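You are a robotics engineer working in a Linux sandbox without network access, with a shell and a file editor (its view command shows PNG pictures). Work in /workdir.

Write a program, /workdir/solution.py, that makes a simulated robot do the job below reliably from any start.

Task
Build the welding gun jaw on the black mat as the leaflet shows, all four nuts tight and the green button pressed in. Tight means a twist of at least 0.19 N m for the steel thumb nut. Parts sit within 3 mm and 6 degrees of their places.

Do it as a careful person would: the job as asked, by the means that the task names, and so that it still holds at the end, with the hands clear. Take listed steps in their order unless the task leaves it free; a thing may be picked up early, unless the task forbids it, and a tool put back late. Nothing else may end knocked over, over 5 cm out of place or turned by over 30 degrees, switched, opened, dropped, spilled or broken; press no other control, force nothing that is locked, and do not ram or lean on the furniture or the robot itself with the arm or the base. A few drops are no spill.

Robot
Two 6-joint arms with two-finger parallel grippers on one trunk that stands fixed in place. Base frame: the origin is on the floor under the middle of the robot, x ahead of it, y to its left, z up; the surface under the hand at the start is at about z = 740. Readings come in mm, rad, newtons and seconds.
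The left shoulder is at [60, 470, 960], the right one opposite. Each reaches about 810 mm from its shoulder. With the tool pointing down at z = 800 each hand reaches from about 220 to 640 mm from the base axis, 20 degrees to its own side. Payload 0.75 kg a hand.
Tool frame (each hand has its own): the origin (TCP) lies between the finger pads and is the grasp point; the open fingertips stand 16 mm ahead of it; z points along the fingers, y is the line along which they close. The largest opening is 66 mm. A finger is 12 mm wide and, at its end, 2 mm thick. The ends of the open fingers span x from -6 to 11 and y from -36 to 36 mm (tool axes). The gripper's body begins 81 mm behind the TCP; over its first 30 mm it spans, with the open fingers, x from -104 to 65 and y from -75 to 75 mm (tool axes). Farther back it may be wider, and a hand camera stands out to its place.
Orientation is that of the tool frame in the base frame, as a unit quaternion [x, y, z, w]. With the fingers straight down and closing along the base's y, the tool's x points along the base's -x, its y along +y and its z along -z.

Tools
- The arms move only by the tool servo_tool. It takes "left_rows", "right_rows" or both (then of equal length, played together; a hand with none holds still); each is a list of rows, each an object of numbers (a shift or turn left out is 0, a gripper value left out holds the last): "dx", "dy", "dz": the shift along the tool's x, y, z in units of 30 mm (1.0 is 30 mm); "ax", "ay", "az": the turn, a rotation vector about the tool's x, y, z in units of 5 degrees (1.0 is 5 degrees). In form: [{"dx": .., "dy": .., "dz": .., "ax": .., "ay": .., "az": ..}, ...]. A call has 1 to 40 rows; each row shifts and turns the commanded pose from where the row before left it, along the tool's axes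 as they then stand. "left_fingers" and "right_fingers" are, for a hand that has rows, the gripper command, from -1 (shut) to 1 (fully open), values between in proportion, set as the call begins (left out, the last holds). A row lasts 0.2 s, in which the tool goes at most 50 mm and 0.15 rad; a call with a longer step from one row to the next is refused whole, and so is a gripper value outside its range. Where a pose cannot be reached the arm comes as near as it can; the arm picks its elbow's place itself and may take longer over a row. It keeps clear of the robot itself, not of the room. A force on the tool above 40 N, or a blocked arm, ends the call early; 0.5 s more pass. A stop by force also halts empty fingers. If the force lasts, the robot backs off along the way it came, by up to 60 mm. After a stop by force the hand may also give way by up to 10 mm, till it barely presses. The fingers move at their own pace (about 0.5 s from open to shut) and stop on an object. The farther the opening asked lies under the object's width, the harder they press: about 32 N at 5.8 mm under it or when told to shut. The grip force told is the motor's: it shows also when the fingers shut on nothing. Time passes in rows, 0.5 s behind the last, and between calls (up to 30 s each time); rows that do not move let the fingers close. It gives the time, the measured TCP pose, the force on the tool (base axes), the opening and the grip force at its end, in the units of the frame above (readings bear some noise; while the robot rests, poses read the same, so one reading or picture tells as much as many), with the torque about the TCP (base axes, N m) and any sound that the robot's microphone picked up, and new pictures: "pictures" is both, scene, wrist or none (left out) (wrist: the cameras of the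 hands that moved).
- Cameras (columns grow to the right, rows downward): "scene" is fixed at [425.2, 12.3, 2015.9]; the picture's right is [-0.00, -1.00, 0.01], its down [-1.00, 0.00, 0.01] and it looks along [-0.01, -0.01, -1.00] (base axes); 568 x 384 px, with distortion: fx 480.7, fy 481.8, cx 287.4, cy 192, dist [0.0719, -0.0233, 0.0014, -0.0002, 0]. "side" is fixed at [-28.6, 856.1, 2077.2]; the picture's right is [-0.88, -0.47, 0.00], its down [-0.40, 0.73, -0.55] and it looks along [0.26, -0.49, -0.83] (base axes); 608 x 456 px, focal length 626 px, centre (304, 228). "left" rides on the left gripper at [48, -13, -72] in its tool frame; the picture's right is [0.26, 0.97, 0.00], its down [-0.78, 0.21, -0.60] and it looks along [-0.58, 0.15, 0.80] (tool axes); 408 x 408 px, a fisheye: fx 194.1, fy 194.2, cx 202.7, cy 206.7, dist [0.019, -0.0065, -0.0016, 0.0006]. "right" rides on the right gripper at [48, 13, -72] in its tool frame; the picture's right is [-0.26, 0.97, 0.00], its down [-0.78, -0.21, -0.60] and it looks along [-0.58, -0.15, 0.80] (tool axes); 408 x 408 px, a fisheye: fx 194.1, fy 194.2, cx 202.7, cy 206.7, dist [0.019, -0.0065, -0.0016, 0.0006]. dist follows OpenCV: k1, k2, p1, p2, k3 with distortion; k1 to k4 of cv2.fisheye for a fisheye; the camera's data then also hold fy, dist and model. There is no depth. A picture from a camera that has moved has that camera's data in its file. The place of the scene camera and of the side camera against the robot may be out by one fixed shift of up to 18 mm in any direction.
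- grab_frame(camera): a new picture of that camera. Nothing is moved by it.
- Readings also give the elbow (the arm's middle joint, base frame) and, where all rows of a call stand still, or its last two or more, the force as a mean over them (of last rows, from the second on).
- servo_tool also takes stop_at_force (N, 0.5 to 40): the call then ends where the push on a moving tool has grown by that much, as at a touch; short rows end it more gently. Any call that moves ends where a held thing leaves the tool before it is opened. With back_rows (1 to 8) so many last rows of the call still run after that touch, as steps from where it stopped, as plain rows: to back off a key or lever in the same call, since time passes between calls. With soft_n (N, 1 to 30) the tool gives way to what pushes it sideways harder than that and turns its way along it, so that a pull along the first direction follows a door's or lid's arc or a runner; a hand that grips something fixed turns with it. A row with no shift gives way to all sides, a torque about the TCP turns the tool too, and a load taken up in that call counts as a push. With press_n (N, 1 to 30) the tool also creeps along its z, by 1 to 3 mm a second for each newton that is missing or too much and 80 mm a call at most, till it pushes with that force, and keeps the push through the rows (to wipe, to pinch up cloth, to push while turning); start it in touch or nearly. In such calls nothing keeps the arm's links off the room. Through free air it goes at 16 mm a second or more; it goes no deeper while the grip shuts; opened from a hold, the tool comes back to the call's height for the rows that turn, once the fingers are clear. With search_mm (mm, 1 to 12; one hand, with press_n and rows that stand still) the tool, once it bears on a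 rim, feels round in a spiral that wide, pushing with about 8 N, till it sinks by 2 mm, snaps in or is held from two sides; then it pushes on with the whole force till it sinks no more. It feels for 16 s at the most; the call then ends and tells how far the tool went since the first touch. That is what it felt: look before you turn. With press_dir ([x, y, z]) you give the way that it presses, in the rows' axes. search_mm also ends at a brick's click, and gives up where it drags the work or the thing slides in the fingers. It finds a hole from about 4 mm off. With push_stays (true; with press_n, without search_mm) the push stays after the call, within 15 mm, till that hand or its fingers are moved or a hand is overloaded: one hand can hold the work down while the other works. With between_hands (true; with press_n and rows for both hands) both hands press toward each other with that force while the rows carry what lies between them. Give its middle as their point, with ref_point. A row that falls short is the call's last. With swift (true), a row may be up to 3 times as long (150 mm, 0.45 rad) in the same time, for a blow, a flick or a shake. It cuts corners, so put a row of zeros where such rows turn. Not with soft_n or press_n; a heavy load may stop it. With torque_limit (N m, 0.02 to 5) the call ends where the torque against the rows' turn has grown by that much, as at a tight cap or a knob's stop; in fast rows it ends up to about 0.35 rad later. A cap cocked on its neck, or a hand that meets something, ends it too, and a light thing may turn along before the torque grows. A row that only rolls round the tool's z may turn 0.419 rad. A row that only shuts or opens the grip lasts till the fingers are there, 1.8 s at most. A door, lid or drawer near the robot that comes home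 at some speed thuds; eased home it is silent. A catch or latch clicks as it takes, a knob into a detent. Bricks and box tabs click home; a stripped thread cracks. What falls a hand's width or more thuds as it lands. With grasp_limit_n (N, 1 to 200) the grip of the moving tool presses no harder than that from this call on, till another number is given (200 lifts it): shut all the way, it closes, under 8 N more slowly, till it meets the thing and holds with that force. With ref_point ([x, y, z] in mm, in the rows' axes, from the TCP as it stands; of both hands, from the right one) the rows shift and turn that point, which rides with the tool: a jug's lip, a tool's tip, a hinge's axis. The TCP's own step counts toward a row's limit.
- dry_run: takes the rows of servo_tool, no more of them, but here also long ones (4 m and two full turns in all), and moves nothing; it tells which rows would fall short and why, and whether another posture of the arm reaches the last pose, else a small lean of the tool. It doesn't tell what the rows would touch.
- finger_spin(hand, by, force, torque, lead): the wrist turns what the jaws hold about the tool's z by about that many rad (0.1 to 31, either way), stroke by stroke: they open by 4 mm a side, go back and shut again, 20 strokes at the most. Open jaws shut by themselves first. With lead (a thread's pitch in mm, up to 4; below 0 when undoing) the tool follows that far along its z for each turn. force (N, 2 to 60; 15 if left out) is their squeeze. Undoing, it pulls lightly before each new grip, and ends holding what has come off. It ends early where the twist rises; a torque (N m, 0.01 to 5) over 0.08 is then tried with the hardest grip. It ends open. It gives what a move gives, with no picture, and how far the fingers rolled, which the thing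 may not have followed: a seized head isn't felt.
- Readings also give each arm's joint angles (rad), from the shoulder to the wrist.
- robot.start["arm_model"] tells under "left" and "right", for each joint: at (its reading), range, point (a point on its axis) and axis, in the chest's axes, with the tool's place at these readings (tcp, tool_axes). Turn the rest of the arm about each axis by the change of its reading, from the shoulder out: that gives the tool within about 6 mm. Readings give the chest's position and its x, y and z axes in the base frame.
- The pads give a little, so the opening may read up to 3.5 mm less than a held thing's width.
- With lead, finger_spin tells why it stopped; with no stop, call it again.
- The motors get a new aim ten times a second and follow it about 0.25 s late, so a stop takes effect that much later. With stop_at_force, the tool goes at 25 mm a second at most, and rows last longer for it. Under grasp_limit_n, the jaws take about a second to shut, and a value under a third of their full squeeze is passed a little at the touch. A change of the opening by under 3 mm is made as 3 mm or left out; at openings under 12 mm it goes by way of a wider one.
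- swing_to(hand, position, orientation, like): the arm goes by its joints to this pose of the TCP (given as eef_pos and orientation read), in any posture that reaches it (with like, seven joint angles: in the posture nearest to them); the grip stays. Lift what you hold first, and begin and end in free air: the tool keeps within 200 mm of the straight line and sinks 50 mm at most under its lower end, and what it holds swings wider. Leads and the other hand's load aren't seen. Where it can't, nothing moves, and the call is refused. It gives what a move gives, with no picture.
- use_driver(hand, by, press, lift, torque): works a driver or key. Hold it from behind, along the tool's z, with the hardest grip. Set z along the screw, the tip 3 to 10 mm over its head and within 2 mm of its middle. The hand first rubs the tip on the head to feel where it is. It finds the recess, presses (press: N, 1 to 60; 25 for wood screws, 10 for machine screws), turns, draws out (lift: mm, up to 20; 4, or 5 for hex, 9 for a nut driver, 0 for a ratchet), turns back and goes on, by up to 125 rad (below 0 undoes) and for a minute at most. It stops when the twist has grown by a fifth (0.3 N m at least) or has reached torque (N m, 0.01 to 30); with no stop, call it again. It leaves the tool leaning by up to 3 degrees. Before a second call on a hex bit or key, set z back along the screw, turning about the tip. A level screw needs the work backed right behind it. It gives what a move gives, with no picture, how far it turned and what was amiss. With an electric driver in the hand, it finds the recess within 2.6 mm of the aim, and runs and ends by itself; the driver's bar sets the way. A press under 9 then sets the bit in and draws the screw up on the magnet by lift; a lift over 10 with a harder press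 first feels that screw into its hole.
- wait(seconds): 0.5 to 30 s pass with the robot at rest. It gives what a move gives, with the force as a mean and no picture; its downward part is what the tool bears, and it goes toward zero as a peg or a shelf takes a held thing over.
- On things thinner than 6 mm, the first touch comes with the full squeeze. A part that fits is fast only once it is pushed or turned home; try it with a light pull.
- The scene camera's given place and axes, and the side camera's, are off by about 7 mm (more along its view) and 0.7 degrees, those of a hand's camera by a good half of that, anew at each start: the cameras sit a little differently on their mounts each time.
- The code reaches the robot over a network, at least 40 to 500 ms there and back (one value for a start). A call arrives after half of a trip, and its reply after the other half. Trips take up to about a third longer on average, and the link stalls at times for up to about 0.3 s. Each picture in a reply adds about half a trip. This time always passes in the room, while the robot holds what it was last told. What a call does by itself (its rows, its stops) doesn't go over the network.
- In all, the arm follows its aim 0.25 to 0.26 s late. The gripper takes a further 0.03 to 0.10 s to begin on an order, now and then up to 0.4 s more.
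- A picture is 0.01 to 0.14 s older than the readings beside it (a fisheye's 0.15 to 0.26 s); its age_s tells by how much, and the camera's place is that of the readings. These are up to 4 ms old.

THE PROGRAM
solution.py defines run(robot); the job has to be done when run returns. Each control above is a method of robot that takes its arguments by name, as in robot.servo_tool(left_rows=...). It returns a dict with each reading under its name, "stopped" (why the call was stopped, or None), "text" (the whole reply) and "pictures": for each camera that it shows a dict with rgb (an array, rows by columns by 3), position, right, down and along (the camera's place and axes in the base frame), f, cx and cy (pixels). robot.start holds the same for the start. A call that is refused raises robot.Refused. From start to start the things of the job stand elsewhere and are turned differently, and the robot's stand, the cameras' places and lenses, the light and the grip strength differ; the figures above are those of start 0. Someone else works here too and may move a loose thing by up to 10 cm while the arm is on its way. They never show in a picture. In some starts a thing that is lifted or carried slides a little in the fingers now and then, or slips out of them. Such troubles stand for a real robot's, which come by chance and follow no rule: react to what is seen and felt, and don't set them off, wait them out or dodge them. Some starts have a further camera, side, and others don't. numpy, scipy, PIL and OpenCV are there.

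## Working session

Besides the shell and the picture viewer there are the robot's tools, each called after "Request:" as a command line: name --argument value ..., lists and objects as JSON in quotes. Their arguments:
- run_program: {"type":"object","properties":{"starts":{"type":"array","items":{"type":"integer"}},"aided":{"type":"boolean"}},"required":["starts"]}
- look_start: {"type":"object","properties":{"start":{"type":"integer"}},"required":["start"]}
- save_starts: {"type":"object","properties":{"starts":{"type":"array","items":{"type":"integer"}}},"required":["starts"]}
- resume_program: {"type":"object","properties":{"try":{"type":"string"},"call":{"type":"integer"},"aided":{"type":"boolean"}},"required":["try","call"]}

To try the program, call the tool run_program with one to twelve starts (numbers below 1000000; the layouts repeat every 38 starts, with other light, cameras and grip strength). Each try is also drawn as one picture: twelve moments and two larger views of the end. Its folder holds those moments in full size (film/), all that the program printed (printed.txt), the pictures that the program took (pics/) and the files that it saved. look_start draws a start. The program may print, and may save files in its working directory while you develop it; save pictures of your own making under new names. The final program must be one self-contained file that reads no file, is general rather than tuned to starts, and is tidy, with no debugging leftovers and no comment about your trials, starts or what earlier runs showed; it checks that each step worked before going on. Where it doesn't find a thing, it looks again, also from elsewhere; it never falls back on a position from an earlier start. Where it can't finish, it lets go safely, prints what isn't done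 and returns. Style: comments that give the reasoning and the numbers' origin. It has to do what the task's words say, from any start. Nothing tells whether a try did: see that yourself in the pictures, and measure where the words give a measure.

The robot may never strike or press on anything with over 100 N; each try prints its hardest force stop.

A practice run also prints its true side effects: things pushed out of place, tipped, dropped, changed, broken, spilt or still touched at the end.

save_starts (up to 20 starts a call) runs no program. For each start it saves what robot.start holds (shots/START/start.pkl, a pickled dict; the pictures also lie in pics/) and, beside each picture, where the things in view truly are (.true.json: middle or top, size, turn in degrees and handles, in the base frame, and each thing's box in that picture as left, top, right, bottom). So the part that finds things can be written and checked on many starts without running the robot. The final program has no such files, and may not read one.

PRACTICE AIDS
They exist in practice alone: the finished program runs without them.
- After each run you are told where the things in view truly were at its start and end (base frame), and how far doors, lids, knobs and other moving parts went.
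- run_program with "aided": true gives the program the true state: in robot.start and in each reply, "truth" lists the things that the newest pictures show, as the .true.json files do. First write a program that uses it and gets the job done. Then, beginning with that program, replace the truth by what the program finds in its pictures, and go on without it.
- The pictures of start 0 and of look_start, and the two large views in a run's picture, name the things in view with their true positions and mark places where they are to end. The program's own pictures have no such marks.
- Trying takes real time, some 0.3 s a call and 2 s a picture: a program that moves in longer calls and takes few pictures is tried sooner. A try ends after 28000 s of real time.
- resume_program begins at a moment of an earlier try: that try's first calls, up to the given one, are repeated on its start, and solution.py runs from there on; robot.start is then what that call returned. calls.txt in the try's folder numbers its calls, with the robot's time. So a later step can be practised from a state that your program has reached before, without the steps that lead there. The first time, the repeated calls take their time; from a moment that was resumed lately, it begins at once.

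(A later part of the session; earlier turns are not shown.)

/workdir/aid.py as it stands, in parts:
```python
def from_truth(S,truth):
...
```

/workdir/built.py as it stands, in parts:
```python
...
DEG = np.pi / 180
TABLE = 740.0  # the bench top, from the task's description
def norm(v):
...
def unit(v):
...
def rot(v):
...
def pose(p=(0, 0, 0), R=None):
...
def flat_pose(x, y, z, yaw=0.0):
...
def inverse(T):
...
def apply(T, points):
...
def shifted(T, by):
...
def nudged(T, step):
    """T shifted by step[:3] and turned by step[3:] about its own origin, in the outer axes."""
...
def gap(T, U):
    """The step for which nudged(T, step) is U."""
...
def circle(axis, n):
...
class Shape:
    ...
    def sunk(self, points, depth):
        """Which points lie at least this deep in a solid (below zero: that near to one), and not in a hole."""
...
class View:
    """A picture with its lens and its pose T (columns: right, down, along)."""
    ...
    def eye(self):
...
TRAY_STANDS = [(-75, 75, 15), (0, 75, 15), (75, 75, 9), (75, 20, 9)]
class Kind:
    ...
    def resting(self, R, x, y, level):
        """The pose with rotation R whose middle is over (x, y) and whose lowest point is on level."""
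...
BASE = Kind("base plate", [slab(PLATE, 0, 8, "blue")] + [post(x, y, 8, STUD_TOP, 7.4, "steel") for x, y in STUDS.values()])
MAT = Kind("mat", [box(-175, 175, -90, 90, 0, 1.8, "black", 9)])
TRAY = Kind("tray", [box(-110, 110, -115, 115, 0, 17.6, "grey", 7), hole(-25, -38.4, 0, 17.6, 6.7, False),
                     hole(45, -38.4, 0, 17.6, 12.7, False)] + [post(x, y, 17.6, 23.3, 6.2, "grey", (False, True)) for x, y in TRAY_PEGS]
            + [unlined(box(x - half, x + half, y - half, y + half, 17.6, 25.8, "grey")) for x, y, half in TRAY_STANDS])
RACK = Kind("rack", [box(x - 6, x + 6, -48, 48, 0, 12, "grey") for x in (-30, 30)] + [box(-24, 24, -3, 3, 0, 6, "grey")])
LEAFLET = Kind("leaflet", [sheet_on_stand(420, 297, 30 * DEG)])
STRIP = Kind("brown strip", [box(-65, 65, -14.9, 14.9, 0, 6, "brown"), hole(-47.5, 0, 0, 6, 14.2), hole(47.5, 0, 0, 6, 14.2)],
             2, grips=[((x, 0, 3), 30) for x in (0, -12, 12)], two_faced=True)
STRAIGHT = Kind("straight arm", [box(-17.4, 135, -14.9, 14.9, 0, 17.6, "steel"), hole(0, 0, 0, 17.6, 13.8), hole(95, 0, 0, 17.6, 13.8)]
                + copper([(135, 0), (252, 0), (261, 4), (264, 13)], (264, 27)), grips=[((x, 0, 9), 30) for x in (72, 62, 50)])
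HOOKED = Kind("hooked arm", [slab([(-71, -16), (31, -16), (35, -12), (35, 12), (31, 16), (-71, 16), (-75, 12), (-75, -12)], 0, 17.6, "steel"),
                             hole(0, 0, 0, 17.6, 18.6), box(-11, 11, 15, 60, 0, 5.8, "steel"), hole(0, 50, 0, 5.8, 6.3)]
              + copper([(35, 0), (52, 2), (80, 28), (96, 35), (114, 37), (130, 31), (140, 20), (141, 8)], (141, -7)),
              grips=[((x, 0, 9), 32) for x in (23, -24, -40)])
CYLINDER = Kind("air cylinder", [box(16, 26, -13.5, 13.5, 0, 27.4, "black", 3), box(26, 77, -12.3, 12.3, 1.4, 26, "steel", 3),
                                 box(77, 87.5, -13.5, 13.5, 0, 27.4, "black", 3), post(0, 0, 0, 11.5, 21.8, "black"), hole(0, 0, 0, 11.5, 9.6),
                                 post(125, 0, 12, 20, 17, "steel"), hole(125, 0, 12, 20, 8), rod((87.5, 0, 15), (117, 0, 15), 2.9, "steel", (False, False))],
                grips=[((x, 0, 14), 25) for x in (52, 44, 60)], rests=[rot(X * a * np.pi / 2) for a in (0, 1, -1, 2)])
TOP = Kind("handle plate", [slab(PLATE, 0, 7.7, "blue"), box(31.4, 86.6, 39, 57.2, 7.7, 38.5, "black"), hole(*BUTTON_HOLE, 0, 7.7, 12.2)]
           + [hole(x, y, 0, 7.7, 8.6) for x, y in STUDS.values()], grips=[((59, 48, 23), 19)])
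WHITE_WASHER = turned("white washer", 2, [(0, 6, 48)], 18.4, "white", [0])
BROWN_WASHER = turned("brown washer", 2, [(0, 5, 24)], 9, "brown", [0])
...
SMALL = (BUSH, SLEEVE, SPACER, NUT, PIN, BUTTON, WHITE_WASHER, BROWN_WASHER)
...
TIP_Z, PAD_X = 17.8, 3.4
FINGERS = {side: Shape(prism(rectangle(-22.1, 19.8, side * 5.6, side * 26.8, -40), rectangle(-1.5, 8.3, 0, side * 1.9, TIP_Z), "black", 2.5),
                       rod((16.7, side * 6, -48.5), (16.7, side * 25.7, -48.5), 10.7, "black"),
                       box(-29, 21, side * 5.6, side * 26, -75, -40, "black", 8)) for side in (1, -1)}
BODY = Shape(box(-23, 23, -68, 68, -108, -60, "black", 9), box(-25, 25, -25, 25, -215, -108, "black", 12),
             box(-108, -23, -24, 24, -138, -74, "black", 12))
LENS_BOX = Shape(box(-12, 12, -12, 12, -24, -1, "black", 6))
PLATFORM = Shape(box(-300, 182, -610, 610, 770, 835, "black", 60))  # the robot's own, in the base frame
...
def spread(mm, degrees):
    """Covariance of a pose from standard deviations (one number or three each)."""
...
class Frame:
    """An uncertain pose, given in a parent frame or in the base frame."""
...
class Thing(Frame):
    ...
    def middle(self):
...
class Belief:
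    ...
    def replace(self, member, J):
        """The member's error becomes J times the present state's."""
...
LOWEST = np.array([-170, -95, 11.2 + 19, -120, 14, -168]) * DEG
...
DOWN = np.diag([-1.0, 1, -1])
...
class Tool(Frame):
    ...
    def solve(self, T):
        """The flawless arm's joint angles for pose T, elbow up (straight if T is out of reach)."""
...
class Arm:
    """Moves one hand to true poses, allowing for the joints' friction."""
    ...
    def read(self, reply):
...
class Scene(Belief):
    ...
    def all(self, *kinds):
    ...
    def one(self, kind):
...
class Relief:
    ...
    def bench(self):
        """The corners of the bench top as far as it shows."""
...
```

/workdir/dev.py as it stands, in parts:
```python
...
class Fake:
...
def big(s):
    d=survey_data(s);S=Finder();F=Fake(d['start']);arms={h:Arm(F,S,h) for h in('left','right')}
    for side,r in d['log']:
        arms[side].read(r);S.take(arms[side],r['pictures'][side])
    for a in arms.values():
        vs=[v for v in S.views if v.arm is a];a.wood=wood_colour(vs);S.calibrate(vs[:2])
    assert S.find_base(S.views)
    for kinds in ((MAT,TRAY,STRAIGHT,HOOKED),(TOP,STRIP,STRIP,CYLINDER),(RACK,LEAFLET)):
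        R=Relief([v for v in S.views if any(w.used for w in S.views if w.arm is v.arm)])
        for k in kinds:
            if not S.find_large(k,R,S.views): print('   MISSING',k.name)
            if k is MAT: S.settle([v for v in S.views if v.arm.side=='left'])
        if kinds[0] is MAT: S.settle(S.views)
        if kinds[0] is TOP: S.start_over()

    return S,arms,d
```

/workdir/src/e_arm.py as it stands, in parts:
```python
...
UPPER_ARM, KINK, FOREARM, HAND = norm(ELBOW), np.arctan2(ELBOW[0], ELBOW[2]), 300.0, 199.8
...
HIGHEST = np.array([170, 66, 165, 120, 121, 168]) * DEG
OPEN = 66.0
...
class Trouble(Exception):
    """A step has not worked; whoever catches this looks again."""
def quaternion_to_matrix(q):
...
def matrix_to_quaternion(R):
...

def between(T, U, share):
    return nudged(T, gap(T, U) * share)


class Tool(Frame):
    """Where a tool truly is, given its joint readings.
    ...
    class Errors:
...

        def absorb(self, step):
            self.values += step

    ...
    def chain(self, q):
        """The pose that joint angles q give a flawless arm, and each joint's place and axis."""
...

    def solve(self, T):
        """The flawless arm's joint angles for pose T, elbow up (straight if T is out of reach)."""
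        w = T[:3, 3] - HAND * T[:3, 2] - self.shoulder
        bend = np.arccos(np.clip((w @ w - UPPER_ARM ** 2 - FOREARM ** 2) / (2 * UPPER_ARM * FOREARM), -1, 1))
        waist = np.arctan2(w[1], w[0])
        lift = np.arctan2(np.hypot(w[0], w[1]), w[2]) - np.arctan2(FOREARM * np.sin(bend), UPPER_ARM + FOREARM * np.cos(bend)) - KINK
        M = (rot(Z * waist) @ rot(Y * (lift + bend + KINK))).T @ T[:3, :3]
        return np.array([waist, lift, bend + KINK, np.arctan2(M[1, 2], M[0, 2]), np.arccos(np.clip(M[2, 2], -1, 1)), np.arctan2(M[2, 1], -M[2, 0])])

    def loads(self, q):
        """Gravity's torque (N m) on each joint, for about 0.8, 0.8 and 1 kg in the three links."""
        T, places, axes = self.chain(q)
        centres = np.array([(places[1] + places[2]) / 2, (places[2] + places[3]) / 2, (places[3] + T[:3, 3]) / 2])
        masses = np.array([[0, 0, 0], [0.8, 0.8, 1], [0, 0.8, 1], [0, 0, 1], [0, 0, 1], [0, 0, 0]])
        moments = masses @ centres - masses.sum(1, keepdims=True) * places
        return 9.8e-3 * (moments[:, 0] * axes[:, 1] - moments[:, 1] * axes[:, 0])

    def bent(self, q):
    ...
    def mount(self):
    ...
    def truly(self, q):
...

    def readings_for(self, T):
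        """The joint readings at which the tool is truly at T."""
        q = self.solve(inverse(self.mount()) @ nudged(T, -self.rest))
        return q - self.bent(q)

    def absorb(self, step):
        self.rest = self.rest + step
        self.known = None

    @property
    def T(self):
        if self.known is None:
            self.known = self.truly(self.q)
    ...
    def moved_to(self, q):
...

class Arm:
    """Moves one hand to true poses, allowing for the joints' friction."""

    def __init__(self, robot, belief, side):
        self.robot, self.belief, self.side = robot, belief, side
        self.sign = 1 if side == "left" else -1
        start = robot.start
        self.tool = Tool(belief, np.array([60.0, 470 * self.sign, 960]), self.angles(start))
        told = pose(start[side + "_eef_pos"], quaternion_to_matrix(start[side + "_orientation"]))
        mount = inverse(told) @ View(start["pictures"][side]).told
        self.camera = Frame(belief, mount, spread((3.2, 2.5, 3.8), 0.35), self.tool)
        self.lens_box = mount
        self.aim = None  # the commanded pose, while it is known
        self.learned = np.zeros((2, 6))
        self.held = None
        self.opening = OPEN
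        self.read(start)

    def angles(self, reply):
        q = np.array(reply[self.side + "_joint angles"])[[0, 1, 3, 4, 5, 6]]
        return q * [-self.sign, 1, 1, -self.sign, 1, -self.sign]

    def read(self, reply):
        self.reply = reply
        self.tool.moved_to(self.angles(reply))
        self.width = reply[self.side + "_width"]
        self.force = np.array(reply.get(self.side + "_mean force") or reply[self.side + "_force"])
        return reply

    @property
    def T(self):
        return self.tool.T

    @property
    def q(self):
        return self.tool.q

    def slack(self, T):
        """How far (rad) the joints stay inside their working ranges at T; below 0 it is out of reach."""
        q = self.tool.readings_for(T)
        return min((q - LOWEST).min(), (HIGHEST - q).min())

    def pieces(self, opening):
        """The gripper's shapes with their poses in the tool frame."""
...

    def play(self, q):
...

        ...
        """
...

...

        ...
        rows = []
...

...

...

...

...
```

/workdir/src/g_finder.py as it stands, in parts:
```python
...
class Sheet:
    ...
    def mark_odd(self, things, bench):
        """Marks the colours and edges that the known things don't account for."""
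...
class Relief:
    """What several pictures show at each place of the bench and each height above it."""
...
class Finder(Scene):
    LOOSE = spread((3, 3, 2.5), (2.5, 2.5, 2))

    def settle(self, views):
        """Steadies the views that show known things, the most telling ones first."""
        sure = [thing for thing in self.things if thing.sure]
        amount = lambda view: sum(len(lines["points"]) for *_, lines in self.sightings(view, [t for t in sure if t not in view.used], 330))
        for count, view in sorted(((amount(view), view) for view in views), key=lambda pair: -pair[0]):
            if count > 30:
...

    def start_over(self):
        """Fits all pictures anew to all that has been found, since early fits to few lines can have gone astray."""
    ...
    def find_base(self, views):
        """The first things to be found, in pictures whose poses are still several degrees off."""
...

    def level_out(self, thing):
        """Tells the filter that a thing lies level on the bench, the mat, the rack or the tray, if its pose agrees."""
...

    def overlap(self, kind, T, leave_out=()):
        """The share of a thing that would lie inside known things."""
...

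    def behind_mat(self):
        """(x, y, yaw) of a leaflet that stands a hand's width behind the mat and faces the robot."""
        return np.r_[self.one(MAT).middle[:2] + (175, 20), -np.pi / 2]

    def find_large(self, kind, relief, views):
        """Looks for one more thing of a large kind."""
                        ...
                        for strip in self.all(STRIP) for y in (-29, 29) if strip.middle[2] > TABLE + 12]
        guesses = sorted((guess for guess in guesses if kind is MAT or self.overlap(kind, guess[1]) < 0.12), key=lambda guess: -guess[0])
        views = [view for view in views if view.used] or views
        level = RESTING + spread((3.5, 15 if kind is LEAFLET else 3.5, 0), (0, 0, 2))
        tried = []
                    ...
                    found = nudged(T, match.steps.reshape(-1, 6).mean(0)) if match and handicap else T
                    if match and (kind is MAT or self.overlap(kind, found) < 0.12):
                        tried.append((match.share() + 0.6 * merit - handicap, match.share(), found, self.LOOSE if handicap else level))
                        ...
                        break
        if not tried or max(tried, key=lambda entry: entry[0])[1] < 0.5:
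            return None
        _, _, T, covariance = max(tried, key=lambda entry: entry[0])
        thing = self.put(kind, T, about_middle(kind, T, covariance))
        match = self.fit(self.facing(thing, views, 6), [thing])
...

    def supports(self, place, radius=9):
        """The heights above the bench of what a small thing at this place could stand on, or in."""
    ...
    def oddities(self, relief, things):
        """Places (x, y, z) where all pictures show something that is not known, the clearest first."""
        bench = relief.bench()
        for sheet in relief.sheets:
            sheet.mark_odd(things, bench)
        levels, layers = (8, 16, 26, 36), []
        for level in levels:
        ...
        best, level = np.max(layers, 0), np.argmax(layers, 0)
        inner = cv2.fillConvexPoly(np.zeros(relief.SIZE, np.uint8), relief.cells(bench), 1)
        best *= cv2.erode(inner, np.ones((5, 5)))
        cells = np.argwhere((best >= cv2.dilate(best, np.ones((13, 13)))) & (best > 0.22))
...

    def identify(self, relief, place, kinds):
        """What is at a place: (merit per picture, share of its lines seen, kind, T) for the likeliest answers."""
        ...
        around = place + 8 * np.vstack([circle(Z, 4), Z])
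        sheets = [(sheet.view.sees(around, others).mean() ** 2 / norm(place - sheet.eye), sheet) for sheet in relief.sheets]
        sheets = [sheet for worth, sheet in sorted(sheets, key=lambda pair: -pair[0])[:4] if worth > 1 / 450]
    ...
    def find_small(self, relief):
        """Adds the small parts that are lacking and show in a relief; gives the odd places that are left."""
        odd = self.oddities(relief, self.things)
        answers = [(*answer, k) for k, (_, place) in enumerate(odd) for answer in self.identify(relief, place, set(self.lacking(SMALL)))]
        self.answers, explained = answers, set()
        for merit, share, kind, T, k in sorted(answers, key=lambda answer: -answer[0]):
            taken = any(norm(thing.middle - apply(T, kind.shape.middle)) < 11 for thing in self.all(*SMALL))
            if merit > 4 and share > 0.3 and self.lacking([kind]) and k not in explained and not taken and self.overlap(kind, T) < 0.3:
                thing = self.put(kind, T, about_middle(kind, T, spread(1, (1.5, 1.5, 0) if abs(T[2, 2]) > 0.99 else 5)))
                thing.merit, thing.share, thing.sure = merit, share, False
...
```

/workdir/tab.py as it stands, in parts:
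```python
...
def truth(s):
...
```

```bash
cd /workdir && cat > t24.py <<'E'
from dev import *
import tab
exec(open('aid.py').read())
F=Fake(0)
res=[]
for s in range(38):
    S=Scene();arms=[Arm(F,S,h) for h in('left','right')];from_truth(S,tab.truth(s));B=S.one(BASE).T
    def need(p,free,a):
        P=apply(B,p)
        for t in range(0,62,2):
            for sg in(1,-1):
                if free: az=np.arctan2(*(P-a.tool.shoulder)[1::-1]);R=rot(Z*az)@rot(-Y*t*DEG)@DOWN
                else: R=B[:3,:3]@rot(Y*sg*t*DEG)@DOWN
                q=a.tool.solve(pose(P,R)@pose((0,0,-10)))
                if q[2]>LOWEST[2] and q[4]>LOWEST[4]: return t
        return 99
    out=[]
    for n,p,free in(('A',(0,0,75),1),('B',(95,0,75),1),('P',(120,50,75),1),('C',(-5,100,75),1),('pin',(120,100,50),1),('but',(50,95,65),1),('strip',(47,0,70),0),('hook',(120,50,75),0),('cyl',(47,100,80),0),('top',(59,48,90),0)):
        out.append(f"{n} {need(p,free,arms[0]):2d}/{need(p,free,arms[1]):2d}")
    res.append((B[0,3],B[1,3],s,' '.join(out)))
for x,y,s,o in sorted(res): print(f'{s:2d} {x:.0f},{y:4.0f} {o}')
E
python3 t24.py
```

```text
20 355, 120 A  0/18 B  0/ 0 P  0/ 0 C  0/34 pin  6/ 6 but  0/20 strip  0/ 8 hook  0/ 0 cyl  0/28 top  0/14
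30 405,  20 A  0/ 2 B 16/ 0 P 28/ 0 C 10/20 pin 38/ 0 but 20/ 8 strip  4/ 0 hook 36/ 0 cyl 30/14 top 20/ 0
36 405,  20 A  0/ 2 B 16/ 0 P 28/ 0 C 10/20 pin 38/ 0 but 20/ 8 strip  4/ 0 hook 36/ 0 cyl 30/14 top 20/ 0
 1 405,  70 A  0/14 B  4/ 0 P 18/ 0 C  2/32 pin 26/ 6 but 10/18 strip  0/ 4 hook 22/ 0 cyl 16/28 top  6/12
 2 405,  70 A  0/14 B  4/ 0 P 18/ 0 C  2/32 pin 26/ 6 but 10/18 strip  0/ 4 hook 22/ 0 cyl 16/28 top  6/12
10 405,  70 A  0/14 B  4/ 0 P 18/ 0 C  2/32 pin 26/ 6 but 10/18 strip  0/ 4 hook 22/ 0 cyl 16/28 top  6/12
 8 405, 120 A  0/26 B  0/ 4 P  6/ 6 C  0/44 pin 16/14 but  2/30 strip  0/16 hook  8/ 8 cyl  2/44 top  0/24
18 405, 120 A  0/26 B  0/ 4 P  6/ 6 C  0/44 pin 16/14 but  2/30 strip  0/16 hook  8/ 8 cyl  2/44 top  0/24
28 405, 120 A  0/26 B  0/ 4 P  6/ 6 C  0/44 pin 16/14 but  2/30 strip  0/16 hook  8/ 8 cyl  2/44 top  0/24
 3 405, 170 A  0/40 B  0/14 P  0/18 C  0/99 pin  6/26 but  0/42 strip  0/32 hook  0/22 cyl  0/99 top  0/40
22 405, 170 A  0/40 B  0/14 P  0/18 C  0/99 pin  6/26 but  0/42 strip  0/32 hook  0/22 cyl  0/99 top  0/40
25 405, 170 A  0/40 B  0/14 P  0/18 C  0/99 pin  6/26 but  0/42 strip  0/32 hook  0/22 cyl  0/99 top  0/40
26 405, 170 A  0/40 B  0/14 P  0/18 C  0/99 pin  6/26 but  0/42 strip  0/32 hook  0/22 cyl  0/99 top  0/40
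35 405, 170 A  0/40 B  0/14 P  0/18 C  0/99 pin  6/26 but  0/42 strip  0/32 hook  0/22 cyl  0/99 top  0/40
16 405, 220 A  0/58 B  0/26 P  0/28 C  0/99 pin  0/38 but  0/60 strip  0/48 hook  0/36 cyl  0/99 top  0/60
37 405, 220 A  0/58 B  0/26 P  0/28 C  0/99 pin  0/38 but  0/60 strip  0/48 hook  0/36 cyl  0/99 top  0/60
23 455,  70 A  0/22 B 12/ 2 P 26/ 6 C 12/42 pin 36/16 but 20/28 strip  2/14 hook 36/ 8 cyl 34/50 top 20/24
24 455,  70 A  0/22 B 12/ 2 P 26/ 6 C 12/42 pin 36/16 but 20/28 strip  2/14 hook 36/ 8 cyl 34/50 top 20/24
33 455,  70 A  0/22 B 12/ 2 P 26/ 6 C 12/42 pin 36/16 but 20/28 strip  2/14 hook 36/ 8 cyl 34/50 top 20/24
 5 455, 120 A  0/34 B  2/12 P 16/16 C  4/58 pin 26/24 but 12/40 strip  0/28 hook 22/22 cyl 20/99 top  6/40
21 455, 120 A  0/34 B  2/12 P 16/16 C  4/58 pin 26/24 but 12/40 strip  0/28 hook 22/22 cyl 20/99 top  6/40
32 455, 120 A  0/34 B  2/12 P 16/16 C  4/58 pin 26/24 but 12/40 strip  0/28 hook 22/22 cyl 20/99 top  6/40
 6 455, 170 A  0/48 B  0/22 P  6/26 C  0/99 pin 16/36 but  4/54 strip  0/44 hook  8/36 cyl  6/99 top  0/60
14 455, 170 A  0/48 B  0/22 P  6/26 C  0/99 pin 16/36 but  4/54 strip  0/44 hook  8/36 cyl  6/99 top  0/60
15 455, 170 A  0/48 B  0/22 P  6/26 C  0/99 pin 16/36 but  4/54 strip  0/44 hook  8/36 cyl  6/99 top  0/60
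17 455, 170 A  0/48 B  0/22 P  6/26 C  0/99 pin 16/36 but  4/54 strip  0/44 hook  8/36 cyl  6/99 top  0/60
27 455, 170 A  0/48 B  0/22 P  6/26 C  0/99 pin 16/36 but  4/54 strip  0/44 hook  8/36 cyl  6/99 top  0/60
13 455, 220 A  0/99 B  0/34 P  0/38 C  0/99 pin  8/50 but  0/99 strip  0/99 hook  0/56 cyl  0/99 top  0/99
29 505,  20 A 12/20 B 32/ 2 P 50/ 8 C 32/42 pin 99/18 but 42/30 strip 30/14 hook 99/12 cyl 99/99 top 56/28
31 505,  20 A 12/20 B 32/ 2 P 50/ 8 C 32/42 pin 99/18 but 42/30 strip 30/14 hook 99/12 cyl 99/99 top 56/28
 0 505,  70 A  2/30 B 20/10 P 36/16 C 22/56 pin 50/26 but 32/40 strip 16/28 hook 99/26 cyl 99/99 top 38/44
 4 505,  70 A  2/30 B 20/10 P 36/16 C 22/56 pin 50/26 but 32/40 strip 16/28 hook 99/26 cyl 99/99 top 38/44
 9 505,  70 A  2/30 B 20/10 P 36/16 C 22/56 pin 50/26 but 32/40 strip 16/28 hook 99/26 cyl 99/99 top 38/44
34 505,  70 A  2/30 B 20/10 P 36/16 C 22/56 pin 50/26 but 32/40 strip 16/28 hook 99/26 cyl 99/99 top 38/44
 7 505, 170 A  0/99 B  2/32 P 16/36 C  8/99 pin 26/50 but 14/99 strip  0/99 hook 26/99 cyl 32/99 top 10/99
11 505, 170 A  0/99 B  2/32 P 16/36 C  8/99 pin 26/50 but 14/99 strip  0/99 hook 26/99 cyl 32/99 top 10/99
12 505, 220 A  0/99 B  0/44 P  8/50 C  2/99 pin 18/99 but  8/99 strip  0/99 hook 12/99 cyl 18/99 top  0/99
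19 505, 220 A  0/99 B  0/44 P  8/50 C  2/99 pin 18/99 but  8/99 strip  0/99 hook 12/99 cyl 18/99 top  0/99
```

```bash
cd /workdir
python3 - <<'E'
import re
p='src/e_arm.py';s=open(p).read()
a=s.index('    def solve(self, T):');b=s.index('    def loads(self, q):')
s=s[:a]+'''    def solve(self, T):
        """The flawless arm's joint angles for one or many poses, elbow up (straight if out of reach)."""
        x, y, z = np.moveaxis(T[..., :3, 3] - HAND * T[..., :3, 2] - self.shoulder, -1, 0)
        bend = np.arccos(np.clip((x * x + y * y + z * z - UPPER_ARM ** 2 - FOREARM ** 2) / (2 * UPPER_ARM * FOREARM), -1, 1))
        waist = np.arctan2(y, x)
        pitch = np.arctan2(np.hypot(x, y), z) - np.arctan2(FOREARM * np.sin(bend), UPPER_ARM + FOREARM * np.cos(bend)) + bend
        side = np.stack([-np.sin(waist), np.cos(waist), 0 * waist], -1)
        ahead = np.stack([np.cos(waist) * np.sin(pitch), np.sin(waist) * np.sin(pitch), np.cos(pitch)], -1)
        M = np.stack([np.cross(side, ahead), side, ahead], -2) @ T[..., :3, :3]
        return np.stack([waist, pitch - bend - KINK, bend + KINK, np.arctan2(M[..., 1, 2], M[..., 0, 2]),
                         np.arccos(np.clip(M[..., 2, 2], -1, 1)), np.arctan2(M[..., 2, 1], -M[..., 2, 0])], -1)

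'''+s[b:]
a=s.index('    def readings_for(self, T):');b=s.index('    def absorb(self, step):\n        self.rest')
s=s[:a]+'''    def readings_for(self, T):
        """The joint readings at which the tool is truly at T."""
        q = self.solve(inverse(self.mount()) @ nudged(T, -self.rest))
        return q - self.bent(q)

    def slack(self, T):
        """How far (rad) the joints stay inside their working ranges at one or many poses; below 0 is out of reach."""
        q = self.solve(inverse(self.mount()) @ T)
        read = q - self.bent(self.q)
        return np.minimum(np.minimum(read - LOWEST, HIGHEST - read).min(-1), q[..., 2] - LOWEST[2])

'''+s[b:]
a=s.index('class Arm:')
s=s[:a]+'''class Arm:
    """Moves one hand to true poses, allowing for the joints' friction."""

    def __init__(self, robot, belief, side):
        self.robot, self.side = robot, side
        self.sign = 1 if side == "left" else -1
        start = robot.start
        self.tool = Tool(belief, np.array([60.0, 470 * self.sign, 960]), self.angles(start))
        told = pose(start[side + "_eef_pos"], quaternion_to_matrix(start[side + "_orientation"]))
        self.lens_box = inverse(told) @ View(start["pictures"][side]).told
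        self.camera = Frame(belief, self.lens_box, spread((3.2, 2.5, 3.8), 0.35), self.tool)
        self.wood = None  # the bench's colour in this camera
        self.aim = None  # the commanded pose, while it is known
        self.learned, self.droop = np.zeros((2, 6)), np.zeros(6)
        self.lean = np.zeros(6)  # which way each joint was last drawn
        self.held = None
        self.opening = OPEN
        self.read(start)

    def angles(self, reply):
        q = np.array(reply[self.side + "_joint angles"])[[0, 1, 3, 4, 5, 6]]
        return q * [-self.sign, 1, 1, -self.sign, 1, -self.sign]

    def read(self, reply):
        self.reply = reply
        self.tool.moved_to(self.angles(reply))
        self.width = reply[self.side + "_width"]
        self.force = np.array(reply.get(self.side + "_mean force") or reply[self.side + "_force"])
        if reply.get("stopped"):
            self.aim = None
        return reply

    @property
    def T(self):
        return self.tool.T

    @property
    def q(self):
        return self.tool.q

    def radial(self, place):
        """The level direction from the shoulder to a place."""
        return unit((place - self.tool.shoulder) * (1, 1, 0))

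    def within_reach(self, T):
        """T, drawn towards the shoulder as far as the elbow needs it."""
        for _ in range(60):
            if self.tool.solve(inverse(self.tool.mount()) @ T)[2] > LOWEST[2]:
                break
            T = shifted(T, -3 * self.radial(T[:3, 3] - HAND * T[:3, 2]))
        return T

    def pieces(self, opening):
        """The gripper's shapes with their poses in the tool frame."""
        return [(FINGERS[s], pose((0, s * opening / 2, 0))) for s in (1, -1)] + [(BODY, np.eye(4)), (LENS_BOX, self.lens_box)]

    def play(self, q):
        """Reading minus command of each joint while its angle rises (row 0) or falls (row 1).

        Friction holds a joint anywhere between the two, and grows with the load that it lifts.
        """
        load = self.tool.loads(q)
        rising = [-0.12, 0.22, -0.1, -0.13, -0.12, -0.2]
        falling = [0.18, 0.55 + 0.24 * load[1], 0.8, 0.13, 0.25, 0.2]
        return np.array([rising, falling]) * DEG + self.learned + self.droop

    def command_for(self, q, before):
        """The commanded joint angles that draw the joints from before to q.

        A joint that hardly has to move keeps its side of the play, since crossing it jolts the arm.
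        """
        rising, falling = self.play(q)
        self.lean = np.clip(self.lean + (q - before) / (0.05 * DEG), -1, 1)
        return q - (rising + falling) / 2 - self.lean * (rising - falling) / 2

    def learn(self, q, before):
        """After a free move from before towards q: mends the play of the joints that have moved."""
        miss = np.clip(self.q - q, -0.8 * DEG, 0.8 * DEG) * (abs(self.lean) == 1) * (abs(self.q - before) > 0.15 * DEG)
        self.learned[(self.lean < 0).astype(int), range(6)] += 0.2 * miss
        self.droop += 0.3 * miss

    def rows(self, aims, pace):
        """Rows that take the command through these poses, at most pace mm or pace / 300 rad each."""
        rows = []
        for aim in aims:
            step = gap(self.aim, aim)
            count = int(max(norm(step[:3]) / pace, norm(step[3:]) / min(pace / 300, 0.14))) + 1
            for _ in range(count):
                R = self.aim[:3, :3]
                rows.append(dict(zip(("dx", "dy", "dz", "ax", "ay", "az"), map(float, np.r_[step[:3] / 30 @ R, step[3:] / (5 * DEG) @ R] / count))))
                self.aim = nudged(self.aim, step / count)
        return rows

    def servo(self, rows, opening=None, **options):
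        if opening is not None:
            self.opening = float(np.clip(opening, 0, OPEN))
            options[self.side + "_fingers"] = 2 * self.opening / OPEN - 1
        return self.read(self.robot.servo_tool(**{self.side + "_rows": rows}, **options))

    def swing(self, q):
        """Goes to joint readings q by an absolute order, which also makes the command known again."""
        q = self.command_for(q, self.q)
        aim = self.tool.chain(q)[0]
        like = np.insert(q * [-self.sign, 1, 1, -self.sign, 1, -self.sign], 2, 0)
        self.aim = aim
        self.read(self.robot.swing_to(hand=self.side, position=list(map(float, aim[:3, 3])),
                                      orientation=list(map(float, matrix_to_quaternion(aim[:3, :3]))), like=list(map(float, like))))

    def follow(self, path, pace=45, picture=False, free=True, **options):
        """Follows a path of joint readings; free says that nothing will touch the hand on the way."""
        if self.aim is None:  # after a stop the command is the measured pose
            self.aim, self.lean = self.tool.chain(self.q)[0], np.zeros(6)
        start = self.q
        rows = self.rows([self.tool.chain(self.command_for(q, before))[0] for q, before in zip(path, [start] + list(path))], pace)
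        rows += [{}] * (2 if picture else 1)  # a fisheye's picture is up to 0.26 s old
        while rows:
            call, rows = rows[:40], rows[40:]
            reply = self.servo(call, pictures="wrist" if picture and not rows else "none", **options)
            if reply["stopped"]:
                raise Trouble(f"the {self.side} hand was stopped: {reply['stopped']}")
        if free and len(path):
            self.learn(path[-1], start)
        return reply

    def line(self, *poses, step=20.0):
        """Joint readings along straight ways through these true poses, at most step mm apart."""
        path = []
        for T, U in zip((self.T,) + poses, poses):
            way = gap(T, U)
            count = int(max(norm(way[:3]) / step, norm(way[3:]) / max(step / 200, 0.05))) + 1
            path += [self.tool.readings_for(self.within_reach(nudged(T, way * (k + 1) / count))) for k in range(count)]
        return path
'''
s=s.replace('''def between(T, U, share):
    return nudged(T, gap(T, U) * share)


''','')
open(p,'w').write(s)
E
cat > src/h_planner.py <<'E'


# ----------------------------------------------------------------------------------------------
# Planning: where the gripper has room, how to hold a part, and how to get it from here to there
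# ----------------------------------------------------------------------------------------------
def draw_heights(heights, corner, shape, T):
    """Raises a map of 1 mm cells to the upper side of a shape."""
    for piece in shape.pieces:
        if piece.planes is not None:
            cloud = apply(T, np.vstack([piece.skin[:, :3], piece.creases[:, :3], getattr(piece, "corners", piece.skin[:, :3])]))
            low, high = (np.clip(np.rint(end[:2] - corner).astype(int) + pad, 0, heights.shape) for end, pad in ((cloud.min(0), -5), (cloud.max(0), 6)))
            x, y = np.ogrid[low[0]:high[0], low[1]:high[1]]
            top, bottom = np.inf, -np.inf
            for plane in piece.planes:
                n = T[:3, :3] @ plane[:3]
                level = (plane[3] + n @ T[:3, 3] - n[0] * (x + corner[0]) - n[1] * (y + corner[1])) / (n[2] if abs(n[2]) > 1e-4 else 1e-4)
                top, bottom = (np.minimum(top, level), bottom) if n[2] > -1e-4 else (top, np.maximum(bottom, level))
            cells = heights[low[0]:high[0], low[1]:high[1]]
            np.maximum(cells, np.where(top > bottom, top, 0), out=cells)


def disc(radius):
    return cv2.getStructuringElement(cv2.MORPH_ELLIPSE, (2 * radius + 1,) * 2)


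class Ground:
    """The height of everything on the bench. Hands come and go straight up and down, so this is all that they can meet."""
    CORNER, SIZE = np.array([100.0, -750]), (850, 1550)

    def __init__(self, things):
        self.heights = np.full(self.SIZE, TABLE, np.float32)
        for shape, T in [(PLATFORM, pose((10, 0, 10)))] + [(thing.shape, thing.T) for thing in things]:
            draw_heights(self.heights, self.CORNER, shape, T)
        self.grown = {0: self.heights}

    def under(self, points, margin):
        """The greatest height within margin (mm) of each point."""
        if margin not in self.grown:
            self.grown[margin] = cv2.dilate(self.heights, disc(margin))
        cells = np.clip(np.rint(points[:, :2] - self.CORNER).astype(int), 0, np.array(self.SIZE) - 1)
        return self.grown[margin][cells[:, 0], cells[:, 1]]

    def wants(self, arm, T, openings):
        """The gripper's points at T, and how much higher each would have to be to clear the ground."""
        blade = FINGERS[1].cloud[FINGERS[1].cloud[:, 2] > -25]
        blades = apply(T, np.vstack([(blade + Y * opening / 2) * (1, side, 1) for opening in openings for side in (1, -1)]))
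        rest = np.vstack([apply(U, shape.cloud) for shape, U in arm.pieces(max(openings))])
        rest = apply(T, rest[rest[:, 2] <= -25])
        # The blades are placed by sight to a millimetre or two; the rest of the gripper is known less well.
        return np.vstack([blades, rest]), np.r_[self.under(blades, 2) + 0.8 - blades[:, 2], self.under(rest, 7) + 5 - rest[:, 2]]

    def rise(self, arm, T):
        """How much higher than T the hand, with what it holds, has to be to travel safely."""
        points = [apply(U, shape.cloud[::3]) for shape, U in arm.pieces(OPEN)]
        points += [apply(arm.held.local, arm.held.shape.cloud[::2])] if arm.held else []
        points = apply(T, np.vstack(points))
        return (self.under(points, 15) + 18 - points[:, 2]).max()

    def route(self, arm, T):
        """Joint readings that take the hand up, across by its joints, and down to T."""
        lifts = np.array([max(self.rise(arm, U), 0) for U in (arm.T, T)])
        for _ in range(12):
            ends = [arm.within_reach(shifted(U, Z * lift)) for U, lift in zip((arm.T, T), lifts)]
            first, last = (arm.tool.readings_for(end) for end in ends)
            shares = np.linspace(0, 1, int((abs(last - first) * (2, 2, 2, 1, 1, 1)).max() / 0.125) + 2)
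            across = first + shares[:, None] * (last - first)
            wanted = max(self.rise(arm, arm.tool.truly(q)) for q in across)
            if wanted < 3:
                down = [arm.tool.readings_for(arm.within_reach(shifted(T, Z * lift))) for lift in np.linspace(lifts[1], 0, int(lifts[1] / 25) + 2)]
                return arm.line(ends[0], step=25) + list(across[1:]) + down[1:]
            heights = np.array([end[2, 3] for end in ends])
            lifts += np.maximum(heights.min() + min(wanted, 40) + 3 - heights, 0)
        raise Trouble("no way is clear for the hand")


def grips_of(kind):
    """Every way to hold a kind of thing: the tool's pose in the thing's frame, the width, and a cost."""
    pinches = kind.grips
    if kind.profile:
        z0, z1, width = max(kind.profile, key=lambda step: step[2])
        pinches = [((0, 0, z), width) for z in ((z1 - 8, (z0 + z1) / 2) if z1 - z0 > 15 else ((z0 + z1) / 2,))]
    found = []
    for rank, (point, width) in enumerate(pinches):
        for lean in np.arange(-180, 180, 7.5) if kind.profile else np.arange(-52.5, 53, 7.5):
            for turn in (0,) if kind.profile else (0, np.pi):
                for depth in (9, 6.5, 4, 2):  # how far the fingertips reach past the point
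                    T = pose(point, rot(Y * lean * DEG) @ DOWN @ rot(Z * turn)) @ pose((-PAD_X, 0, depth - TIP_Z))
                    hand = np.vstack([FINGERS[s].cloud[::2] + s * Y * (width / 2 + 2) for s in (1, -1)])
                    if kind.profile or not kind.shape.sunk(apply(T, hand), -1.2).any():
                        found.append((T, width, 0.06 * rank + 0.25 * (1 - depth / 9) ** 2))
    return dict(zip(("T", "width", "cost"), map(np.array, zip(*found))))


def look_alikes(kind, T):
    """The poses in which a thing takes up the same room as at T, including any flipped over."""
    if not kind.profile:
        return np.array([T, T @ flat_pose(0, 0, 0, np.pi)] if kind.two_faced else [T])
    axis = T[:3, 2]
    if abs(axis[2]) < 0.95:  # a lying part is taken with the fingers level
        side = unit(np.cross(Z, axis))
        T, turns = pose(T[:3, 3], np.c_[np.cross(side, axis), side, axis]), (0, 180)
    else:
        turns = range(0, 360, 15)
    flips = [np.eye(4), pose(Z * kind.height, rot(Y * np.pi))][:1 + kind.two_faced]
    return np.array([T @ flip @ flat_pose(0, 0, 0, turn * DEG) for flip in flips for turn in turns])


class Stop:
    """One pose of a part on its way, with the cost of each grip there.

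    lift: how far the part has to move straight up or down here. drop: how far above it may be let go.
    fussy: the cost of leaning the tool by 45 degrees.
    """

    def __init__(self, kind, T, lift=30, drop=0, fussy=0.25, cost=0.0):
        self.T, self.poses, self.lift, self.drop, self.fussy, self.cost = T, look_alikes(kind, T), lift, drop, fussy, cost

    def rate(self, arms, grips):
        """Costs by arm, grip and look-alike, from the joints' ranges and the bare bench alone."""
        self.arms, self.grips, self.checked = arms, grips, {}
        self.tools = self.poses @ grips["T"][:, None]
        lifted = self.tools + np.outer(np.r_[Z * self.lift, 0], (0, 0, 0, 1))
        lean = np.arccos(np.clip(-self.tools[..., 2, 2], -1, 1))
        costs = []
        for arm in arms:
            slack = np.minimum(arm.tool.slack(self.tools), arm.tool.slack(lifted))
            cost = self.cost + self.fussy * (lean / (45 * DEG)) ** 2 + 0.3 * np.exp(-np.maximum(slack, 0) / (7 * DEG))
            cost += 0.02 * abs(arm.tool.solve(self.tools)[..., 5])
            costs.append(np.where((slack > 1.5 * DEG) & (lean < 58 * DEG), cost, np.inf))
        self.costs = np.array(costs)
        self.best = self.costs.min(-1)

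    def check(self, a, g, judge):
        """Finds the best look-alike for which arm a with grip g truly has room."""
        if (a, g) in self.checked:
            return False
        best = (np.inf, None)
        for k in np.argsort(self.costs[a, g]):
            if self.costs[a, g, k] >= best[0]:
                break
            extra, choice = judge(self.arms[a], self.tools[g, k], self.grips["width"][g], self.drop)
            if self.costs[a, g, k] + extra < best[0]:
                best = (self.costs[a, g, k] + extra, dict(choice, tool=self.tools[g, k], part=self.poses[k]))
        self.best[a, g], self.checked[a, g] = best
        return True


class Planner:
    """Plans for one part in the scene as it now is."""
    GRIPS = {}

    def __init__(self, scene, arms, thing):
        self.scene, self.arms, self.thing, self.kind = scene, arms, thing, thing.kind
        others = [other for other in scene.things if other is not thing]
        self.loose = [other for other in others if other.kind in SMALL and not other.built]
        self.ground, self.fixed = Ground(others), Ground([other for other in others if other not in self.loose])
        if self.kind not in self.GRIPS:
            self.GRIPS[self.kind] = grips_of(self.kind)

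    def judge(self, arm, T, width, drop):
        """The cost of the gripper's surroundings at T, with the opening, the rise and the small parts to clear away first."""
        best = (np.inf, {})
        for cost, opening in ((0, min(width + 16, OPEN)), (0.15, width + 7)):
            if self.fixed.wants(arm, T, (width, opening))[1].max() <= drop:
                points, wanted = self.ground.wants(arm, T, (width, opening))
                hits = points[wanted > drop, :2]
                blockers = {min(self.loose, key=lambda other: norm(other.middle[:2] - hit) - other.shape.radius) for hit in hits[::1 + len(hits) // 8]}
                rise = float(np.clip(wanted.max(), 0, drop))
                cost += 1.5 * len(blockers) + 0.01 * rise
                if cost < best[0]:
                    best = (cost, dict(opening=opening, rise=rise, blockers=blockers))
                if best[0] < 0.15:
                    break
        return best

    def spots(self, near, count=5):
        """Stops on bare wood, with room round them, in reach and not far from near."""
        free = np.zeros(Ground.SIZE, np.uint8)
        cv2.fillConvexPoly(free, np.rint(self.scene.bench[:, 1::-1] - Ground.CORNER[::-1]).astype(np.int32), 1)
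        free &= self.ground.heights < TABLE + 0.5
        for place in self.scene.unknown:
            cv2.circle(free, tuple(map(int, place[1::-1] - Ground.CORNER[::-1])), 12, 0, -1)
        room = cv2.distanceTransform(free, cv2.DIST_L2, 5)
        cells = np.argwhere(room[::8, ::8] > 26) * 8
        places = cells + Ground.CORNER
        reach = np.array([norm(places - arm.tool.shoulder[:2]) for arm in self.arms])
        awkward = np.maximum(reach - 540, 0) + 2 * np.maximum(330 - reach, 0)
        worth = np.minimum(room[tuple(cells.T)], max(90, self.kind.shape.radius + 20)) - 0.08 * norm(places - near[:2])
        stops = []
        for k in range(count):  # by turns for either arm and for a change of arms
            best = np.argmax(worth - (awkward.min(0), 0.6 * awkward.max(0))[k % 2])
            for R in self.kind.rests:
                upright = self.kind.profile and abs(R[2, 2]) > 0.99
                for yaw in (0,) if upright else np.arange(0, 180 if self.kind.two_faced else 360, 22.5) * DEG:
                    T = self.kind.resting(rot(Z * yaw) @ R, *places[best], TABLE)
                    under = np.clip(np.rint(apply(T, self.kind.shape.cloud)[:, :2] - Ground.CORNER).astype(int), 0, np.array(Ground.SIZE) - 1)
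                    if room[tuple(under.T)].min() > 12:
                        stops.append(Stop(self.kind, T, cost=0.002 * (worth.max() - worth[best])))
            worth = worth - 200 * (norm(places - places[best]) < 70)
        return stops

    def plan(self, goals, between=(), grips=None, arms=None):
        """The first leg (arm, grip, start, end, cost of all legs) of the cheapest way to one of goals, or None.

        Only the stops on the way that looks cheapest are checked for room, until one holds.
        """
        held, arms, grips = grips is not None, arms or self.arms, grips or self.GRIPS[self.kind]
        stops = [Stop(self.kind, self.thing.T)] + list(goals) + list(between)
        for stop in stops:
            stop.rate(arms, grips)
        if held:
            stops[0].best[:], stops[0].checked[0, 0] = 0, {}
        while True:
            table = np.array([stop.best.ravel() for stop in stops])
            spent, ways = np.r_[0, np.full(len(stops) - 1, np.inf)], [[] for _ in stops]
            for _ in range(4):
                sources = (spent[:, None] + table).argmin(0)
                totals = (spent[:, None] + table).min(0) + np.tile(grips["cost"], len(arms)) + 1 + table
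                better = [(k, totals[k].argmin()) for k in range(1, len(stops)) if totals[k].min() < spent[k] - 1e-9]
                for k, total, way in [(k, totals[k, c], ways[sources[c]] + [(sources[c], k, *divmod(c, len(grips["cost"])))]) for k, c in better]:
                    spent[k], ways[k] = total, way
            goal = 1 + spent[1:1 + len(goals)].argmin() if goals else 0
            if not ways[goal]:
                return None
            if not any(stops[k].check(a, g, self.judge) for *ends, a, g in ways[goal] for k in ends):
                _, end, a, g = ways[goal][0]
                return dict(arm=arms[a], width=grips["width"][g], start=stops[0].checked[a, g], stop=stops[end], end=stops[end].checked[a, g], cost=spent[goal])
E
```

```text
(no output)
```

```bash
cd /workdir && python3 - <<'E'
p='src/h_planner.py';s=open(p).read()
s=s.replace('''        points = [apply(U, shape.cloud[::3]) for shape, U in arm.pieces(OPEN)]
''','''        points = [apply(U, shape.cloud[::3]) for shape, U in arm.pieces(OPEN) + arm.pieces(OPEN / 3)[:2]]
''')
s=s.replace('''def disc(radius):
    return cv2.getStructuringElement(cv2.MORPH_ELLIPSE, (2 * radius + 1,) * 2)


''','')
s=s.replace("cv2.dilate(self.heights, disc(margin))","cv2.dilate(self.heights, cv2.getStructuringElement(cv2.MORPH_ELLIPSE if margin < 9 else cv2.MORPH_RECT, (2 * margin + 1,) * 2))")
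s=s.replace("(self.under(points, 15) + 18","(self.under(points, 13) + 18")
open(p,'w').write(s)

p='src/g_finder.py';s=open(p).read()
a=s.index('    def level_out(self, thing):');b=s.index('    def overlap(self')
s=s[:a]+s[b:]
s=s.replace('''    LOOSE = spread((3, 3, 2.5), (2.5, 2.5, 2))
''','''    LOOSE = spread((3, 3, 2.5), (2.5, 2.5, 2))

    def __init__(self):
        super().__init__()
        self.bench = None  # the corners of the bench top
        self.unknown = []  # places where something shows that is none of the known things
''')
s=s.replace('''        guesses = sorted((guess for guess in guesses if kind is MAT or self.overlap(kind, guess[1]) < 0.12), key=lambda guess: -guess[0])
        views = [view for view in views if view.used] or views
''','''        vacant = lambda T: kind is MAT or self.overlap(kind, T) < 0.12 and all(
            norm((twin.middle - apply(T, kind.shape.middle))[:2]) > 20 for twin in self.all(kind))
        guesses = sorted((guess for guess in guesses if vacant(guess[1])), key=lambda guess: -guess[0])
''')
s=s.replace("if match and (kind is MAT or self.overlap(kind, found) < 0.12):","if match and vacant(found):")
s=s.replace('''        if not tried or max(tried, key=lambda entry: entry[0])[1] < 0.5:
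            return None
        _, _, T, covariance = max(tried, key=lambda entry: entry[0])
''','''        _, share, T, covariance = max(tried, key=lambda entry: entry[0], default=(0, 0, None, None))
        if share < (0.3 if kind in (LEAFLET, RACK) else 0.5):  # these two are only kept clear of
            return None
''')
s=s.replace('''        odd = self.oddities(relief, self.things)
        answers = [(*answer, k) for k, (_, place) in enumerate(odd) for answer in self.identify(relief, place, set(self.lacking(SMALL)))]
''','''        odd = self.oddities(relief, self.things)
        lacking = set(self.lacking(SMALL))
        tries = [(place, lacking) for _, place in odd]
        # Washers hardly stand out of the tray, but its stands are made for them.
        tries += [(apply(tray.T, (x, y, 29)), lacking & {WHITE_WASHER, BROWN_WASHER}) for tray in self.all(TRAY) for x, y, _ in TRAY_STANDS]
        answers = [(*answer, k) for k, (place, kinds) in enumerate(tries) for answer in self.identify(relief.sheets, place, kinds)]
''')
s=s.replace("def identify(self, relief, place, kinds):","def identify(self, sheets, place, kinds):").replace("/ norm(place - sheet.eye), sheet) for sheet in relief.sheets]","/ norm(place - sheet.eye), sheet) for sheet in sheets]")
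s=s.replace('''        bench = relief.bench()
        for sheet in relief.sheets:
            sheet.mark_odd(things, bench)
''','''        for sheet in relief.sheets:
            sheet.mark_odd(things, self.bench)
''').replace("relief.cells(bench), 1)\n        best","relief.cells(self.bench), 1)\n        best")
s=s.replace('''    def supports(self, place, radius=9):''','''    def find_furniture(self):
        """Finds the large things in the first round of pictures, each find steadying the pictures for the next."""
        if not self.find_base(self.views):
            return False
        for kinds in ((MAT,), (TRAY, STRAIGHT, HOOKED), (TOP, STRIP, STRIP, CYLINDER), (TRAY, STRAIGHT, HOOKED, TOP, STRIP, CYLINDER, RACK, LEAFLET)):
            if RACK in kinds:
                self.start_over()
            else:
                self.settle([view for view in self.views if TOP in kinds or view.arm.side == "left"])
            steadied = {view.arm for view in self.views if view.used}
            views = [view for view in self.views if view.arm in steadied]
            relief = Relief(views)
            for kind in kinds:
                if self.lacking([kind]):
                    self.find_large(kind, relief, views)
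        self.bench = relief.bench()
        return True

    def supports(self, place, radius=9):''')
s=s.replace('''        return np.r_[self.one(MAT).middle[:2] + (175, 20), -np.pi / 2]''','''        return np.r_[apply(self.one(BASE).T, (105, 225, 0))[:2], -np.pi / 2]''')
open(p,'w').write(s)

p='dev.py';s=open(p).read()
a=s.index('    assert S.find_base')
s=s[:a]+'''    assert S.find_furniture()
    for k in S.lacking((MAT,TRAY,STRAIGHT,HOOKED,TOP,STRIP,CYLINDER,RACK,LEAFLET)): print('   MISSING',k.name)
    return S,arms,d
'''
open(p,'w').write(s)
E
(python3 t20.py 0 1 2 3 4 5 > /tmp/a.txt 2>&1 & python3 t20.py 6 7 8 9 10 11 > /tmp/b.txt 2>&1; wait; cat /tmp/a.txt /tmp/b.txt)
```

```text
0 15+10s leaf 0.44 [177.  28.] rack 0.75 LACK [] odd [0.64, 0.63, 0.6, 0.53] 26 
     bush m61 0.84 e2 t91 | N m59 z8 t179 | N m32 z8 t0 | N m29 z7 t0 | N m19 z5 t178 | pin m11 0.83 e2 t1
1 15+9s leaf 0.84 [200.  40.] rack 0.65 LACK [] odd [0.69, 0.6, 0.55, 0.54] 22 
     hooke 0.80 e10 t0 | N m81 z6 t1 | N m64 z8 t0 | N m44 z22 t0 | N m33 z22 t1 | spacer m7 0.73 e4 t0
2 15+11s leaf 0.85 [154.  14.] rack 0.73 LACK [] odd [0.57, 0.56, 0.55, 0.53] 22 
     N m72 z9 t1 | N m67 z7 t1 | sleeve m50 0.94 e3 t89 | N m41 z4 t2 | N m38 z9 t0
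3 15+15s leaf 0.91 [186.  35.] rack 0.66 LACK [] odd [0.7, 0.65, 0.63, 0.56] 22 
     hooke 0.85 e9 t0 | WRONG washer m142 0.82 e9 t0 | N m98 z26 t1 | WRONG spacer m63 0.96 e9 t1 | WRONG button m56 0.98 e9 t2 | N m40 z26 t1 | N m39 z7 t179 | N m22 z26 t1 | washer m12 0.92 e8 t2
4 14+10s leaf 0.97 [162.  21.] rack 0.71 LACK [] odd [0.61, 0.57, 0.55, 0.54] 24 
     N m62 z8 t180 | N m46 z26 t0 | N m39 z12 t180 | N m30 z8 t0
5 14+16s leaf 0.66 [206.  97.] rack 0.83 LACK ['white sleeve', 'black spacer'] odd [0.85, 0.83, 0.74, 0.69] 24 
     air c 0.85 e9 t90 | N m83 z8 t1 | bush m72 0.90 e2 t88 | N m67 z8 t1 | N m54 z9 t1 | N m17 z18 t148
6 15+13s leaf 0.91 [174.   5.] rack 0.71 LACK [] odd [0.7, 0.62, 0.58, 0.56] 25 
     N m95 z8 t1 | N m89 z8 t0 | N m83 z8 t179 | N m82 z8 t0
   MISSING leaflet
7 15+10s leaf 0.82 [  2. 318.] rack 0.75 LACK ['brass bush'] odd [0.75, 0.68, 0.68, 0.63] 26 
     brown 0.86 e10 t0 | N m92 z8 t180 | N m70 z9 t0 | N m66 z26 t1 | N m25 z7 t0 | WRONG sleeve m19 0.70 e447 t84 | WRONG pin m7 0.46 e154 t68
8 14+12s leaf 0.85 [136.  46.] rack 0.64 LACK [] odd [0.55, 0.55, 0.55, 0.54] 21 
     brown 0.67 e2 t0 | N m80 z8 t1 | N m66 z8 t1 | N m53 z7 t0 | button m52 0.68 e6 t178 | N m51 z8 t1 | WRONG sleeve m9 0.71 e57 t101
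   MISSING leaflet
9 15+11s leaf 0.85 [  3. 317.] rack 0.7 LACK [] odd [0.55, 0.55, 0.55, 0.54] 23 
     hooke 0.91 e9 t0 | brown 0.78 e6 t0 | brown 0.77 e5 t0 | WRONG washer m93 0.80 e11 t0 | N m85 z8 t1 | WRONG washer m84 0.85 e12 t0 | N m75 z8 t1 | N m75 z8 t0 | WRONG washer m47 0.98 e11 t2 | WRONG button m43 0.99 e13 t1 | WRONG bush m38 0.94 e13 t1 | WRONG washer m36 0.97 e11 t3 | N m35 z12 t89 | WRONG spacer m34 0.93 e13 t0 | WRONG pin m32 0.89 e11 t0 | WRONG sleeve m31 0.89 e10 t0 | WRONG sleeve m15 0.88 e12 t1
10 14+12s leaf 0.89 [203. -13.] rack 0.76 LACK [] odd [0.6, 0.57, 0.57, 0.55] 22 
     N m79 z8 t0 | N m79 z26 t2 | N m62 z26 t0 | N m59 z7 t1
   MISSING leaflet
11 15+10s leaf 0.79 [ -4. 317.] rack 0.71 LACK [] odd [0.71, 0.63, 0.61, 0.59] 22 
     N m83 z8 t1 | N m81 z9 t2 | N m58 z7 t0 | N m49 z8 t1
```

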